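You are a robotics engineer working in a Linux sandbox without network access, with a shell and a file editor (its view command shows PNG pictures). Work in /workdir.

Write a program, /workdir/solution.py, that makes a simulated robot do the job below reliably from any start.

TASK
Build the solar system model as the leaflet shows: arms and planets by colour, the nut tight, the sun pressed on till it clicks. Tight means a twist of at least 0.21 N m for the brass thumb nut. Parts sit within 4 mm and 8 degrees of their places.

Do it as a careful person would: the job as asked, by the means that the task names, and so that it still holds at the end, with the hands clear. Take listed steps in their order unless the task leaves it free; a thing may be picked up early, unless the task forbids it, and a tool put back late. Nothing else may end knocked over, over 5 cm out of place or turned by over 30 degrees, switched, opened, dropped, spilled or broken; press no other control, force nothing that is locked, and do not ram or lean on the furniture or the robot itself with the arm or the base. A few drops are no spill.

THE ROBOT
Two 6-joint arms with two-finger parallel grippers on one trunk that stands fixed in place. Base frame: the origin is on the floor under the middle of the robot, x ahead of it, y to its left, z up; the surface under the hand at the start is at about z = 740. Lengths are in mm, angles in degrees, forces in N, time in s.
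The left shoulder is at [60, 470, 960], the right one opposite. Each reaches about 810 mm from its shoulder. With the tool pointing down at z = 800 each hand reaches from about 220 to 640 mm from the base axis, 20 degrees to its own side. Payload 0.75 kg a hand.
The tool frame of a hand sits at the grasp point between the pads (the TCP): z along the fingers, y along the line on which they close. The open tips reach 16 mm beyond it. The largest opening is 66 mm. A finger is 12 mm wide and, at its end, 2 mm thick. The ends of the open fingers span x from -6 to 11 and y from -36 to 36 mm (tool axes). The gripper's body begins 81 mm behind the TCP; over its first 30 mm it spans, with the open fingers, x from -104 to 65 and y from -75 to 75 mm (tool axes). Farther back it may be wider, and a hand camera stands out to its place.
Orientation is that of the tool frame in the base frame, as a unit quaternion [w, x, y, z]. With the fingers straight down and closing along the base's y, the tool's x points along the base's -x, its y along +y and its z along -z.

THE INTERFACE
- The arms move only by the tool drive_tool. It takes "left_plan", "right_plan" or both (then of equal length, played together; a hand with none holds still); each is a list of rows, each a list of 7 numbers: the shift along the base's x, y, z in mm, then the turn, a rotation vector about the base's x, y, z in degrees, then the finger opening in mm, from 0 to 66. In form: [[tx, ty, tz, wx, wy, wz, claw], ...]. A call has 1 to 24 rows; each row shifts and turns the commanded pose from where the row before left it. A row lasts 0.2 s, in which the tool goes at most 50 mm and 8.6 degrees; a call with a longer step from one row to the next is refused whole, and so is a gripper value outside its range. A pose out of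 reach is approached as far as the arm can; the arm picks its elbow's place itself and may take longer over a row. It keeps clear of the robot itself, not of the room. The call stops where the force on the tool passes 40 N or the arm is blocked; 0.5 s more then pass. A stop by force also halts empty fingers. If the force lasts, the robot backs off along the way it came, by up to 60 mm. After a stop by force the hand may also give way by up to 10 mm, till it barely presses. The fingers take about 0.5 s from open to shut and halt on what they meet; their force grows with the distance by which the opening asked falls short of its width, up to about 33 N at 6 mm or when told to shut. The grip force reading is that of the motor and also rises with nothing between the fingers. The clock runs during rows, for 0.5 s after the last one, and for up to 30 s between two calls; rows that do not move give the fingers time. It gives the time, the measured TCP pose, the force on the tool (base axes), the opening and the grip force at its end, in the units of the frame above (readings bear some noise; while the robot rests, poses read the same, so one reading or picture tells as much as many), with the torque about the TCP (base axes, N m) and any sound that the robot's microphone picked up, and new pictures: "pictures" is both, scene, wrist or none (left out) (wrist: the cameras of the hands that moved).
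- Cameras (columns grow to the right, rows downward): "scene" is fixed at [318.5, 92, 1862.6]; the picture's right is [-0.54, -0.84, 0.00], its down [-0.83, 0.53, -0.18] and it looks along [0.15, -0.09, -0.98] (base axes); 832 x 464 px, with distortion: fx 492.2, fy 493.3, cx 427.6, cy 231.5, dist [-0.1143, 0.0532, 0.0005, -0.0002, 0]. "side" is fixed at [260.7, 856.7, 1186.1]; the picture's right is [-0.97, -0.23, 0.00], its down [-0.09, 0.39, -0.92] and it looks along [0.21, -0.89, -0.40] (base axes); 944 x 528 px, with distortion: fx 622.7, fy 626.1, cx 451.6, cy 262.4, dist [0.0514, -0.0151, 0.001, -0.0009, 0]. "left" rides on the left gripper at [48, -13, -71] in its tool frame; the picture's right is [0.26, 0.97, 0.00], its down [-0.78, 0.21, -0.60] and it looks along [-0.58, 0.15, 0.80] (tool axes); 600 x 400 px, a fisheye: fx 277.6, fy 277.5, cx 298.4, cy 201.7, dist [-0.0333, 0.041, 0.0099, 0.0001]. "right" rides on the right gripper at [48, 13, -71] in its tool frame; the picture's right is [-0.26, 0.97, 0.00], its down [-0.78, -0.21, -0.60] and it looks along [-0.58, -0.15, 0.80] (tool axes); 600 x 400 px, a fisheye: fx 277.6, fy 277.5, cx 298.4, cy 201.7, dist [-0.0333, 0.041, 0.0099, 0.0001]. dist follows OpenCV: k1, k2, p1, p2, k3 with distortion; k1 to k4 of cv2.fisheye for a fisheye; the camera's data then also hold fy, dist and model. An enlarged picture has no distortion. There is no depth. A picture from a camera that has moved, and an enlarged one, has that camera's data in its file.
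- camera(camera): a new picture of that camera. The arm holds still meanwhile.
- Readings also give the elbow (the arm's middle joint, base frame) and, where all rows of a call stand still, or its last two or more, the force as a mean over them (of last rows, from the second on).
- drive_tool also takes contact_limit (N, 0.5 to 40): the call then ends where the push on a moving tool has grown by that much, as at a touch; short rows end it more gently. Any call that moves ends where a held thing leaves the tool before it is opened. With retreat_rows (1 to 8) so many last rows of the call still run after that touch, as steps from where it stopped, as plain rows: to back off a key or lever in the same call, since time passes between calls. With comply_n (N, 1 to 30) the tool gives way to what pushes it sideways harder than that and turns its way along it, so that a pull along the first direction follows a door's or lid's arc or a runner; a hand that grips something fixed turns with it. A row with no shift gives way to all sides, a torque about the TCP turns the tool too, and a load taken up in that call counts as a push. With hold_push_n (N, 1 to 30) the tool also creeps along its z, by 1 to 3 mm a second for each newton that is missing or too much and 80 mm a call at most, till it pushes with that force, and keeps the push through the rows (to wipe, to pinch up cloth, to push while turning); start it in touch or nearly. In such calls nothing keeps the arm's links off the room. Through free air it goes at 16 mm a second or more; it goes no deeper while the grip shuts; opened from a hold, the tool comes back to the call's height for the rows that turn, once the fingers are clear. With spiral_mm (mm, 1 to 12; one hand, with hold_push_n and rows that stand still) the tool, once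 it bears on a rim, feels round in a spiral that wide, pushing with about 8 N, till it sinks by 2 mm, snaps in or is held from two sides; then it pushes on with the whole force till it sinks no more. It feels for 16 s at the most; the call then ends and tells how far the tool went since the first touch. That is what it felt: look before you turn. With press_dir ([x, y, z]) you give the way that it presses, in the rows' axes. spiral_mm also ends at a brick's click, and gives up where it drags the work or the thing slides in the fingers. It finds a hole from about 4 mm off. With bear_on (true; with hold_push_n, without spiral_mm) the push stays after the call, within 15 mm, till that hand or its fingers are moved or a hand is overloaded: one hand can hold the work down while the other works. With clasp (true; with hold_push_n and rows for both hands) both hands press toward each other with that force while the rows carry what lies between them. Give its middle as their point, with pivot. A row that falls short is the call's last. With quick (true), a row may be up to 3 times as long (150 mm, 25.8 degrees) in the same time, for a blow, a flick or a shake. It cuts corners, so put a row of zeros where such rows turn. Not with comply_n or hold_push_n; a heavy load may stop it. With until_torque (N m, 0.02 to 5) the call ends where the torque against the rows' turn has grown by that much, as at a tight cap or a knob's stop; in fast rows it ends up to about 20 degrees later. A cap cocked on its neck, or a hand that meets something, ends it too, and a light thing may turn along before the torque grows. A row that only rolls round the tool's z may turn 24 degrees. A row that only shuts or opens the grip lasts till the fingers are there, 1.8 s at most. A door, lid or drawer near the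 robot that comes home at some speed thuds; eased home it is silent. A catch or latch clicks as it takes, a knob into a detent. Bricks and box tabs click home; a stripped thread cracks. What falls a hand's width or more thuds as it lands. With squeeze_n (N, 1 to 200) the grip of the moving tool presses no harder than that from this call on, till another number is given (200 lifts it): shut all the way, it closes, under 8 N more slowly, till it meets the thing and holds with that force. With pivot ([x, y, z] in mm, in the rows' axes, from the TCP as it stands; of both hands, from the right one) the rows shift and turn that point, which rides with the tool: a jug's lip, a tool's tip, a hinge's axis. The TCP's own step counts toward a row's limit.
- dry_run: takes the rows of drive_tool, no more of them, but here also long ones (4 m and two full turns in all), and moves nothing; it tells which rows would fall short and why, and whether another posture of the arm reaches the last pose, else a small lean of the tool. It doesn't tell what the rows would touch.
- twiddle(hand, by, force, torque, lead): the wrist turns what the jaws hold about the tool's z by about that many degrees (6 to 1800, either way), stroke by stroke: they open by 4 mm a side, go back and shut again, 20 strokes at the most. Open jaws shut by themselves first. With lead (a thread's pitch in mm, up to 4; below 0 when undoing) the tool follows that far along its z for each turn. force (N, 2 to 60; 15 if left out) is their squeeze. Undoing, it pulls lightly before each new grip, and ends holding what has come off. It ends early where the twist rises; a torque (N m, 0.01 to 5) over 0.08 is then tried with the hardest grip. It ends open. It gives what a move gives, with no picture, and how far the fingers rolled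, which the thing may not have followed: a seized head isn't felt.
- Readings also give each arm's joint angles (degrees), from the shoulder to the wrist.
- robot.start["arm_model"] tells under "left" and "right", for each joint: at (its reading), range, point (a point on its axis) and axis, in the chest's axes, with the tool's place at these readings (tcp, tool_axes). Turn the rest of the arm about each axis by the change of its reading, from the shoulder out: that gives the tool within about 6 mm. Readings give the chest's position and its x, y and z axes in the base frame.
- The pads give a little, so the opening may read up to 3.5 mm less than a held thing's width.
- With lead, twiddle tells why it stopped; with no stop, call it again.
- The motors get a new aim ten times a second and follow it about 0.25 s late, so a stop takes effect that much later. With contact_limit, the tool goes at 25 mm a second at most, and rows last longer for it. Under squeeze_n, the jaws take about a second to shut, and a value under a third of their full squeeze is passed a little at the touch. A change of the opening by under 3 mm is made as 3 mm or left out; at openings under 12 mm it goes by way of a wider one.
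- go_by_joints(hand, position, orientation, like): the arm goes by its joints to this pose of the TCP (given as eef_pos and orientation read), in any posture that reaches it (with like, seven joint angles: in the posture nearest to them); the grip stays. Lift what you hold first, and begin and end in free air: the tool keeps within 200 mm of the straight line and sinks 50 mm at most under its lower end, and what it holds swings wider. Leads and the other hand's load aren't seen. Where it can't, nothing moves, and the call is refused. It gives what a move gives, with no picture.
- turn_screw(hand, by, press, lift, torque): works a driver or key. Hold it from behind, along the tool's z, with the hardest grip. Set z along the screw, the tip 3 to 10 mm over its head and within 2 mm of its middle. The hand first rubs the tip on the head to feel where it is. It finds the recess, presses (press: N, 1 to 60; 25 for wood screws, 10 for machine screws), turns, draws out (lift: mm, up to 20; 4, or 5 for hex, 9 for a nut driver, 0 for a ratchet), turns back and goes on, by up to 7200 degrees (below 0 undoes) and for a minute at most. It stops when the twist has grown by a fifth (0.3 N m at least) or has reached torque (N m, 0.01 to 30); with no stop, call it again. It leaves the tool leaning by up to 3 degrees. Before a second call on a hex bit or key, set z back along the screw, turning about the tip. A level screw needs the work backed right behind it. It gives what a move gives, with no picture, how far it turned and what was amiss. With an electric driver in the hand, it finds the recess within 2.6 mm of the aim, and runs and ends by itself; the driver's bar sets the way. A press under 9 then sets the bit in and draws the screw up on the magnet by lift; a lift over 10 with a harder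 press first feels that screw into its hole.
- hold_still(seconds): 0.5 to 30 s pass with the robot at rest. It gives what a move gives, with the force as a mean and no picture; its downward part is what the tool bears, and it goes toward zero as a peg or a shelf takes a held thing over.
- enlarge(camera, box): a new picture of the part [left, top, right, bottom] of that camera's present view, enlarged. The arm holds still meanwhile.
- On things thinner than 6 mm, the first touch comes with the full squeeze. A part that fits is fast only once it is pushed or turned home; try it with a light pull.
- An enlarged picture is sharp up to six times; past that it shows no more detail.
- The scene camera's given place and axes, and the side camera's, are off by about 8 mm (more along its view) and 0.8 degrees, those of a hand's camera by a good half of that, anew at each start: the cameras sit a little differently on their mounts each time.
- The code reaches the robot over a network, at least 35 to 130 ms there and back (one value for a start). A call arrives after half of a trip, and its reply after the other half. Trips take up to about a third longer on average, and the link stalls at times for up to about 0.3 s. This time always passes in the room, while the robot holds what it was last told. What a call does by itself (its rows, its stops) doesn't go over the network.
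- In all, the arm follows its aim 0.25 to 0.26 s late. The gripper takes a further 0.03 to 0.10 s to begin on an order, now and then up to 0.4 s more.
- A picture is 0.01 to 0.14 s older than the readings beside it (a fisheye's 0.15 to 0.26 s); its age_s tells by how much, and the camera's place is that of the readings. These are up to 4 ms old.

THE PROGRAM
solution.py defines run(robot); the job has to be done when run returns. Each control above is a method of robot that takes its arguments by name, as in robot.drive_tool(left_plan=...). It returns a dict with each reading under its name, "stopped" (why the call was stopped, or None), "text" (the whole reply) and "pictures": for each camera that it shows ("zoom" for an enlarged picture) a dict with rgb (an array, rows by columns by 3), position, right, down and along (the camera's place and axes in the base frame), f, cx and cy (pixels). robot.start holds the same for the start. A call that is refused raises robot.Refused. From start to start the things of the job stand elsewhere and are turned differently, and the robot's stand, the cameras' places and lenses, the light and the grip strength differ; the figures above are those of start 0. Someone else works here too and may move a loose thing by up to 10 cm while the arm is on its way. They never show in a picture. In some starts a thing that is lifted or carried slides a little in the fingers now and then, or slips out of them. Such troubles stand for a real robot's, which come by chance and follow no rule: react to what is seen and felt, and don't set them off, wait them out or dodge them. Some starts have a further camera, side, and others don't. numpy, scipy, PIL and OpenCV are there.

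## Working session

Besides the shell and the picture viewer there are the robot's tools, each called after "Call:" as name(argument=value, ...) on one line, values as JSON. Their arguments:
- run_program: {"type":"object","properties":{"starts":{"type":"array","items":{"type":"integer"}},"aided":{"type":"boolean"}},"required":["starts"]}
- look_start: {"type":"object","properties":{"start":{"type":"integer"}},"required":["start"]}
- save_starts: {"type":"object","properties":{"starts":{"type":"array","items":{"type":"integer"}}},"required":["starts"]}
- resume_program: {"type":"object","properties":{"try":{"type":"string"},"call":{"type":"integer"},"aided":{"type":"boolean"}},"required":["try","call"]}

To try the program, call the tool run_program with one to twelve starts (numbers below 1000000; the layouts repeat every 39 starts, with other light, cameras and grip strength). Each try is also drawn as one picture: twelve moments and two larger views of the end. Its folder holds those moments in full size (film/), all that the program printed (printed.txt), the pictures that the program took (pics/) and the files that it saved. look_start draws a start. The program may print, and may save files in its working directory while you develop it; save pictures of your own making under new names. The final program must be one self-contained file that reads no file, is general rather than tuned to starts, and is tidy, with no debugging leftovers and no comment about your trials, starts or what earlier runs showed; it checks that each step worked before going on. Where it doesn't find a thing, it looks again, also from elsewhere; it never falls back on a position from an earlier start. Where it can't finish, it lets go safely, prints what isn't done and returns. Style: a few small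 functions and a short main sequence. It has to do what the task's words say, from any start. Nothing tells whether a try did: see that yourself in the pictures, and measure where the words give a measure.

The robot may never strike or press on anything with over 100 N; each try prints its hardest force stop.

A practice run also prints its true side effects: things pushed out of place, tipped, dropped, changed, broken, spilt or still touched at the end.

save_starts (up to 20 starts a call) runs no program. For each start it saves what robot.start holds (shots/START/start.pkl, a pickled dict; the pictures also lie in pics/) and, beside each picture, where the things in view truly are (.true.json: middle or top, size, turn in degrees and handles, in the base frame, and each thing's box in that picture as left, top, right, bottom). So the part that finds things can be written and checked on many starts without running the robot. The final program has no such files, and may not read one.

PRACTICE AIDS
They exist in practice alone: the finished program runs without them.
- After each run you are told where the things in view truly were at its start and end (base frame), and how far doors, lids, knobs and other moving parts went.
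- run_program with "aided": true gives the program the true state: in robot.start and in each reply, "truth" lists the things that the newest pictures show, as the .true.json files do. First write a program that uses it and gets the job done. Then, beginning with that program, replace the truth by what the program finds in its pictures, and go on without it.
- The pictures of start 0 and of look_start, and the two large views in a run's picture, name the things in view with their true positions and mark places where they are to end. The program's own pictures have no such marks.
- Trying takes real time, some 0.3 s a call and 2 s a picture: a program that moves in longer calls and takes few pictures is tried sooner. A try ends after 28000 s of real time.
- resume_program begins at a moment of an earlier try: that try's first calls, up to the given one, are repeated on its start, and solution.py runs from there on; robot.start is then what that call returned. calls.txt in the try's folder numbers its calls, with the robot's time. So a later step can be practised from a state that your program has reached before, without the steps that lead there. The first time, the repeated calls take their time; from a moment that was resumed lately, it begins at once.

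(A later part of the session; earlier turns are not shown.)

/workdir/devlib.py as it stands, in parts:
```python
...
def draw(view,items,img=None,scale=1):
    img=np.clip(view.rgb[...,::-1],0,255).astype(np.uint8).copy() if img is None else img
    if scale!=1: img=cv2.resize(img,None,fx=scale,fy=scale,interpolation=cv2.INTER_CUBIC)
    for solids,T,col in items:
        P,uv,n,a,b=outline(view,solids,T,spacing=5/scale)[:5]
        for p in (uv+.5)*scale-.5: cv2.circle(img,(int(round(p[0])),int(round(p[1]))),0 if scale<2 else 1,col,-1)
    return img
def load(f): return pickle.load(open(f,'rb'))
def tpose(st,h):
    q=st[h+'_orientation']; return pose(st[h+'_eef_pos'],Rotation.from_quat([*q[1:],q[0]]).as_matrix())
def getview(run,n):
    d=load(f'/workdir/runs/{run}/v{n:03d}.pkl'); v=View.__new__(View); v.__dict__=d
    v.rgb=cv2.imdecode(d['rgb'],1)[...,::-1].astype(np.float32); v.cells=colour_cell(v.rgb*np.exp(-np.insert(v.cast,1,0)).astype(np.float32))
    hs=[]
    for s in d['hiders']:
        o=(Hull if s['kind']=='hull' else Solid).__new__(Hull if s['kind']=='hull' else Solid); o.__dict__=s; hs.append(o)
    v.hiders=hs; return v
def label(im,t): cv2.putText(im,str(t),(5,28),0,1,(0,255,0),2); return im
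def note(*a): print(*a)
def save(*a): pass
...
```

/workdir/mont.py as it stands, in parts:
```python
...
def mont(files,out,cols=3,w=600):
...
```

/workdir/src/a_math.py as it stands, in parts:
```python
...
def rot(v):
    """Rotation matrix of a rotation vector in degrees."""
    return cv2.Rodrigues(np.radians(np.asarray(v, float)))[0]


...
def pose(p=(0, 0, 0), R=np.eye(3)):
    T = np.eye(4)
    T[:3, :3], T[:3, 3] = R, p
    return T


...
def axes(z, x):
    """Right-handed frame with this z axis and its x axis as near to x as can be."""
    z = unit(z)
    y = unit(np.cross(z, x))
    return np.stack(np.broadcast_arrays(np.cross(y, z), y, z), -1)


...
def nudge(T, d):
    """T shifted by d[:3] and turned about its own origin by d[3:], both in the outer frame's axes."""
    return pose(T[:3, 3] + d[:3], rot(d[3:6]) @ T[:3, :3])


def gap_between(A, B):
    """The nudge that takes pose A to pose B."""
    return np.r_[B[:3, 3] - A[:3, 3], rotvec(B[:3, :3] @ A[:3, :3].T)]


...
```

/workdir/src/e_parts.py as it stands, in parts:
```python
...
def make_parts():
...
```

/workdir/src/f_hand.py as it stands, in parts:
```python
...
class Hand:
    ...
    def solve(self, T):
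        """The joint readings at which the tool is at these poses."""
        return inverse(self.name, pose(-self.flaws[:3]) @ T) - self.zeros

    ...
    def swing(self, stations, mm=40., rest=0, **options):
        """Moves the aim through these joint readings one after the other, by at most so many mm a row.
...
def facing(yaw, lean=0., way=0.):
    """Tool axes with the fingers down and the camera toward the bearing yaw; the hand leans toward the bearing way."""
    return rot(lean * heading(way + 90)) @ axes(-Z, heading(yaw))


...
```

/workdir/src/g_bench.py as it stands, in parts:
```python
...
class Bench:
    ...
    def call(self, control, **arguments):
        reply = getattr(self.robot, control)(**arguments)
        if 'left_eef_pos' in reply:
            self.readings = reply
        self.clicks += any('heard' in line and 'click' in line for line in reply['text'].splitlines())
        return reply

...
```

```bash
cd /workdir; cat > tmp/trk.py <<'E'
from devlib import *
log=load('/workdir/runs/029_start0/log.pkl'); A=tpose(log[0][1],'right'); rows=[]
for k,r in log:
    for row in k.get('right_plan',[]): A=nudge(A,np.array(row[:6]))
    M=tpose(r,'right'); q=np.delete(r['right_joint angles'],2)
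    if r.get('stopped'): break
    if len(k.get('right_plan',[]))>4: rows.append(np.r_[q,gap_between(A,M)])
rows=np.array(rows); print(rows[rows[:,5].argsort()].round(1))
E
./py tmp/trk.py; python3 -c "
from PIL import Image
Image.open('runs/031_start0/leaf.png').save('tmp/m.png')"
```

```text
[[ 40.3   1.2 112.4   0.4  62.5 -36.2  -0.9  -2.1  -2.4  -0.2   1.8  -0.1]
 [ 34.6 -23.3 126.  -12.   62.5 -26.7   0.3   1.1   4.4   0.5   1.2   0.4]
 [ 27.5  -5.3 103.3   6.5  79.4 -19.3  -1.6  -1.1  -5.7   0.1   1.7  -0.1]
 [ 37.5   4.4 104.6  -6.2  66.1 -14.8  -2.4  -0.2   4.3   0.7   1.   -0. ]
 [ 35.4 -17.7 113.6  -5.2  72.    6.3   0.8   2.3   1.8   0.4   0.6   0.5]
 [ 21.5 -11.5 110.8   1.3  73.1  26.4   0.3   0.4  -0.2   0.4   0.8   0.3]
 [ 38.7  19.   76.6   0.5  80.3  37.3  -2.6  -2.1  -0.   -0.    0.3  -0.1]
 [ 37.    6.2 103.2   0.1  74.   46.   -1.8  -4.3   0.5   0.1  -0.1   0.1]
 [ 21.8   4.8  94.6  -3.5  78.5  55.   -2.7  -1.   -0.2  -0.2  -0.1   0.3]
 [ 47.2   5.8 105.6  -3.5  50.7  58.8  -0.1  -0.8  -4.5  -0.4   0.6  -0.3]
 [ 33.   16.2  91.3 -11.4  79.1  71.1  -4.4  -1.9   0.6   0.    0.1   0.6]
 [ 29.9  26.3  71.2  12.7  92.9  76.1  -0.9  -2.3   0.1  -0.6  -0.2   0. ]
 [ 36.7  13.8  80.6   3.7  78.   83.8  -2.8  -3.3  -0.2  -0.5  -0.2  -0.5]
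 [ 48.4   0.   94.7   3.8  72.   84.2  -0.2  -0.1  -3.5  -0.9  -0.   -0. ]
 [ 55.4   6.6 101.2 -12.7  68.7 112.5  -1.4  -4.3  -0.6  -0.8  -0.    0.2]]
```

View /workdir/tmp/m.png

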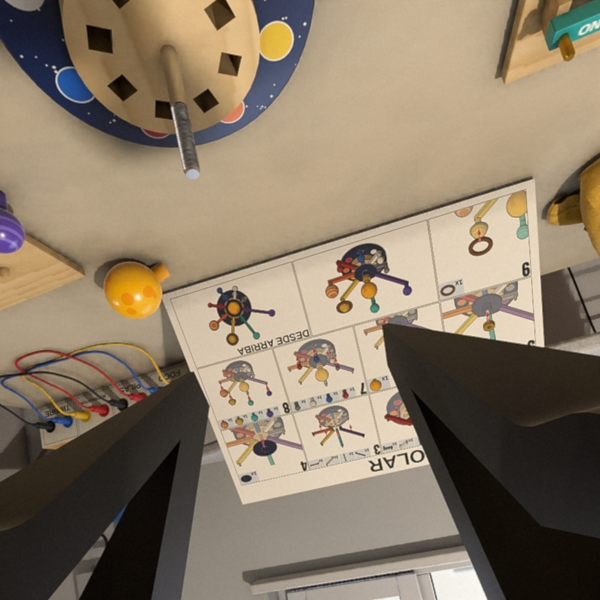

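```bash
cd /workdir; cat > x7.py <<'E'
def experiment(b):
    L,R=b.hands; h=R
    h.swing([h.solve(pose([500,-100,980],facing(0,55,180)))],rest=3) if 0 else None
    T=pose([560,-60,900],axes([.8,.1,-.55],-Z)@rot(180*Z)); T=pose([520,-60,930],axes([.9,.2,-.25],Z)); note(h.solve(T)); h.swing([h.solve(T)],rest=3)
    r=b.call('camera',camera='right'); cv2.imwrite('leaf.png',r['pictures']['right']['rgb'][...,::-1])
    for i,(x,y) in enumerate([(x,y) for y in (40,130) for x in (150,250,350)]):
        v=b.call('enlarge',camera='right',box=[x,y,x+110,y+110]); cv2.imwrite(f'leaf{i}.png',v['pictures']['zoom']['rgb'][...,::-1])
E
./py - <<'E'
from mont import mont
import cv2,glob
mont([cv2.imread(f) for f in sorted(glob.glob('runs/003_start0/pics/*zoom.png'))],'tmp/m.png',4,300)
E
```

```text
(no output)
```

View /workdir/tmp/m.png

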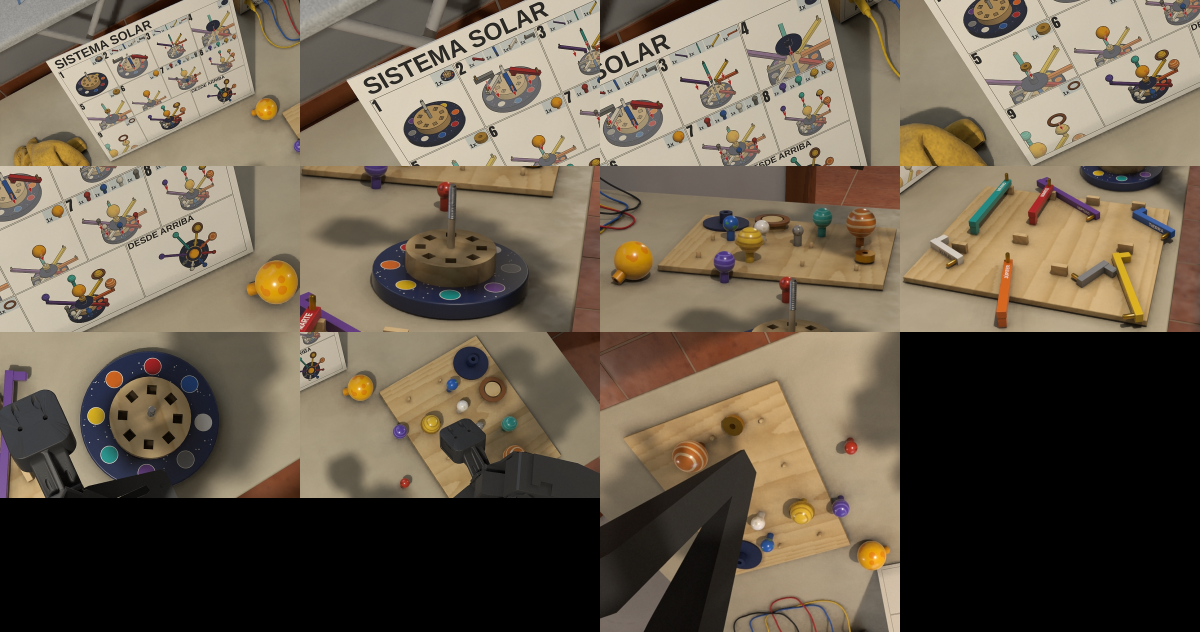

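```bash
cd /workdir; tail -1 runs/030_start0/log.txt; cat > tmp/t.py <<'E'
from devlib import *
R='030_start0'; P=make_parts(); ims=[]
for n,m,names in ((87,91,['saturn']),(89,91,['saturn']),(92,93,['saturn']),(93,95,['saturn']),(96,97,['ring']),(99,100,['ring','saturn']),(100,101,['ring','saturn']),(101,101,['ring','saturn']),(31,32,['earth']),(32,33,['earth']),(35,37,['venus']),(39,40,['venus'])):
    v=getview(R,n); parts=load(f'runs/{R}/v{m:03d}.pkl')['parts']
    if n in(87,89): parts=load(f'runs/{R}/v090.pkl')['parts']
    if n==96: parts=load(f'runs/{R}/v097.pkl')['parts']
    if n in (92,99,31,39): parts=v.parts
    im=draw(v,[(P[k].solids,parts[k],(255,0,0)) for k in names],scale=1); s=max(im.shape[:2]); im=cv2.copyMakeBorder(im,0,s-im.shape[0],0,s-im.shape[1],0); ims.append(label(im,n))
mont(ims,'tmp/m.png',4,390)
E
./py tmp/t.py
```

```text
[2631 c576 t2356] STATE ring
```

View /workdir/tmp/m.png

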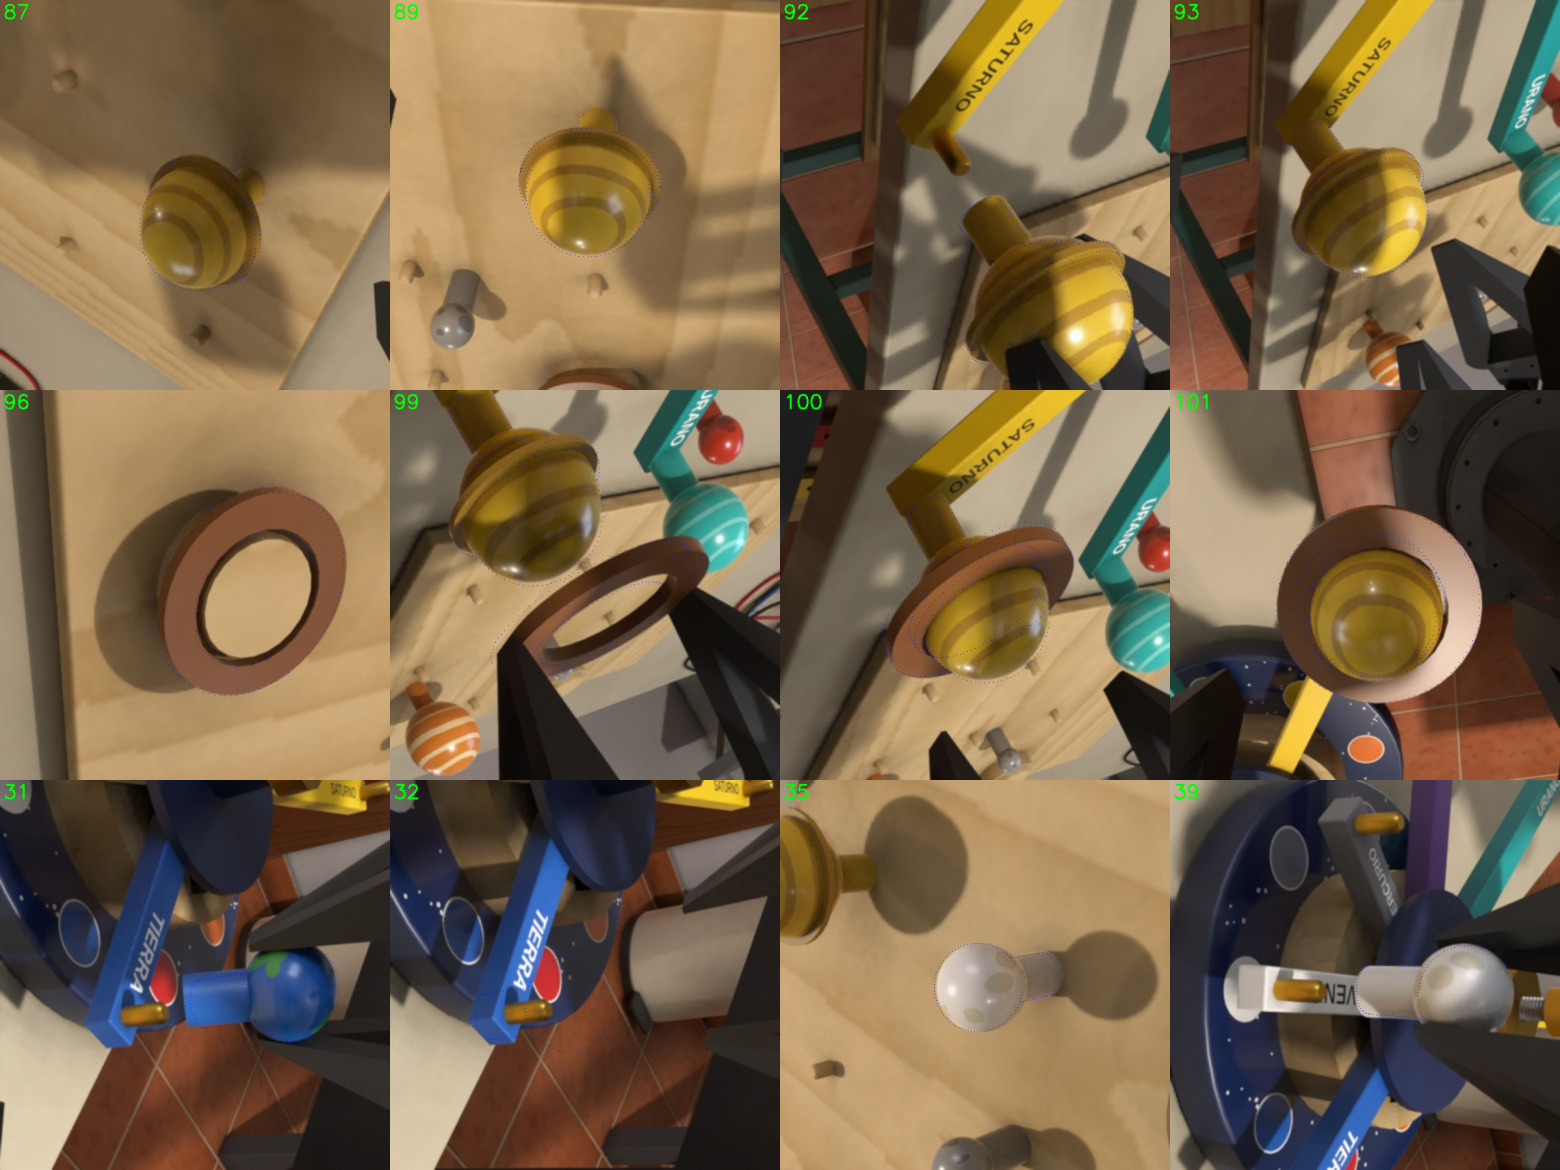

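```bash
cd /workdir; W=150 N=900 ./lg 030 | grep -E "hover|entry|pushed" | awk '$1>1480' | sed -E 's/^[0-9]+ //; s/ 0 ?\]/]/' | paste - - - | sed 's/\t/ | /g'; cat tmp/sw.py
```

```text
hover 1.92 [1.8 0.6 -3.5 -0.5 -0.1] | entry [1.8 -1.7 2.7 -1 -0.4] | pushed 2.69 [1.8 -1.7 -19.3 -1.2 -0.4]
hover 0.76 [0.8 -0.9 -3.1 0.4 0.3] | entry [-0.1 -1.9 2.4 -0.2 0.5] | pushed 2.36 [-0.1 -2.1 -19.6 -0.4 0.6]
hover 0.81 [1 -1.5 -2.3 2.1 1.2] | entry [0.6 -2.3 2.3 1.6 1.5] | pushed 2.29 [0.4 -3.2 -19.7 1.4 1.5]
hover 0.88 [0.9 -1.8 -3.2 2.6 0.9] | entry [-1.4 -4.5 2.3 1.8 1.6] | pushed 2.40 [-1.5 -4.9 -19.6 1.6 1.5]
hover 0.90 [0.1 -1.9 -4.1 2.1 -0.3] | entry [-0.7 -2 2.3 1.8 -0.4] | pushed 2.13 [-1.2 -2.9 -19.9 1.5 -0.5]
hover 0.85 [-0.4 -1.6 -3.7 2.3 -0.3] | entry [0.1 -1.7 2.3 1.8 -0.1] | pushed 12.23 [-0.3 -3.1 -9.8 1.5 -0.1]
hover 2.38 [-1.3 -1.6 -5.1 -0.5 0] | entry [-2.1 -3.3 3.6 -0.8 0.1] | pushed 15.94 [-4 -4.3 1.9 -1.2 0.6]
hover 0.86 [0.2 0.4 -0.7 -0.2 0.2] | entry [-0.2 0.4 4.8 -0.6 0.5] | pushed 14.80 [-0.9 -0.1 0.8 -0.8 0.8]
hover 0.58 [-0.7 0.2 -1.9 -0.8 -0.7] | entry [-0.1 0.3 7.8 -0.8 -0.8] | pushed 15.92 [-1.9 -1.1 1.9 -1.2 -0.3]
hover 1.25 [0.3 -1.5 -1.5 0.9 1.1] | entry [-2.4 -3.1 2.2 0.5 1.7] | pushed 2.28 [-2.8 -3.2 -11.7 0.4 1.6]
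hover 0.62 [0.5 0.2 -2.2 0 0] | entry [0.5 0.6 4.9 -0.1 0.1] | pushed 16.10 [-0.6 0.4 2.1 -0.3 0.4]
hover 0.58 [-0.1 0.8 -2.8 -0.4 -0.3] | entry [-0.2 1.5 6.9 -0.7 -0.4] | pushed 14.57 [-0.5 0.7 0.6 -1.1 -0.8]
hover 0.63 [-0.2 0.6 -3.3 0.1 -0.2] | entry [1 1.6 6.3 -0.2 -0.3] | pushed 18.36 [-0.7 1.4 2.4 -0.3 -0.2]
from devlib import *
from mont import scat
D=[]
for r in sys.argv[1:]:
  for f in glob.glob(f'runs/{r}*/swings.pkl'):
    f=open(f,'rb'); prev=None
    while 1:
        try: D.append(pickle.load(f))
        except EOFError: break
ims=[]
for j in range(6):
    x=[];y=[];c=[]
    for n,q0,s0,st,q1,mm,rest,calls,t in D:
        d=(st[-1]-q0)[j]
        if len(st)==1 and np.abs(st[-1]-q0).max()<6: x.append(np.clip(d,-2,2)); y.append((q1-st[-1])[j]); c.append(np.sign(s0[j])*np.sign(d+1e-9))
    ims.append(scat(x,y,c,400,260,f'J{j+1}',(-1,1)))
    cv2.line(ims[-1],(0,135),(400,135),(0,0,0))
mont(ims,'tmp/m.png',3,400)
```

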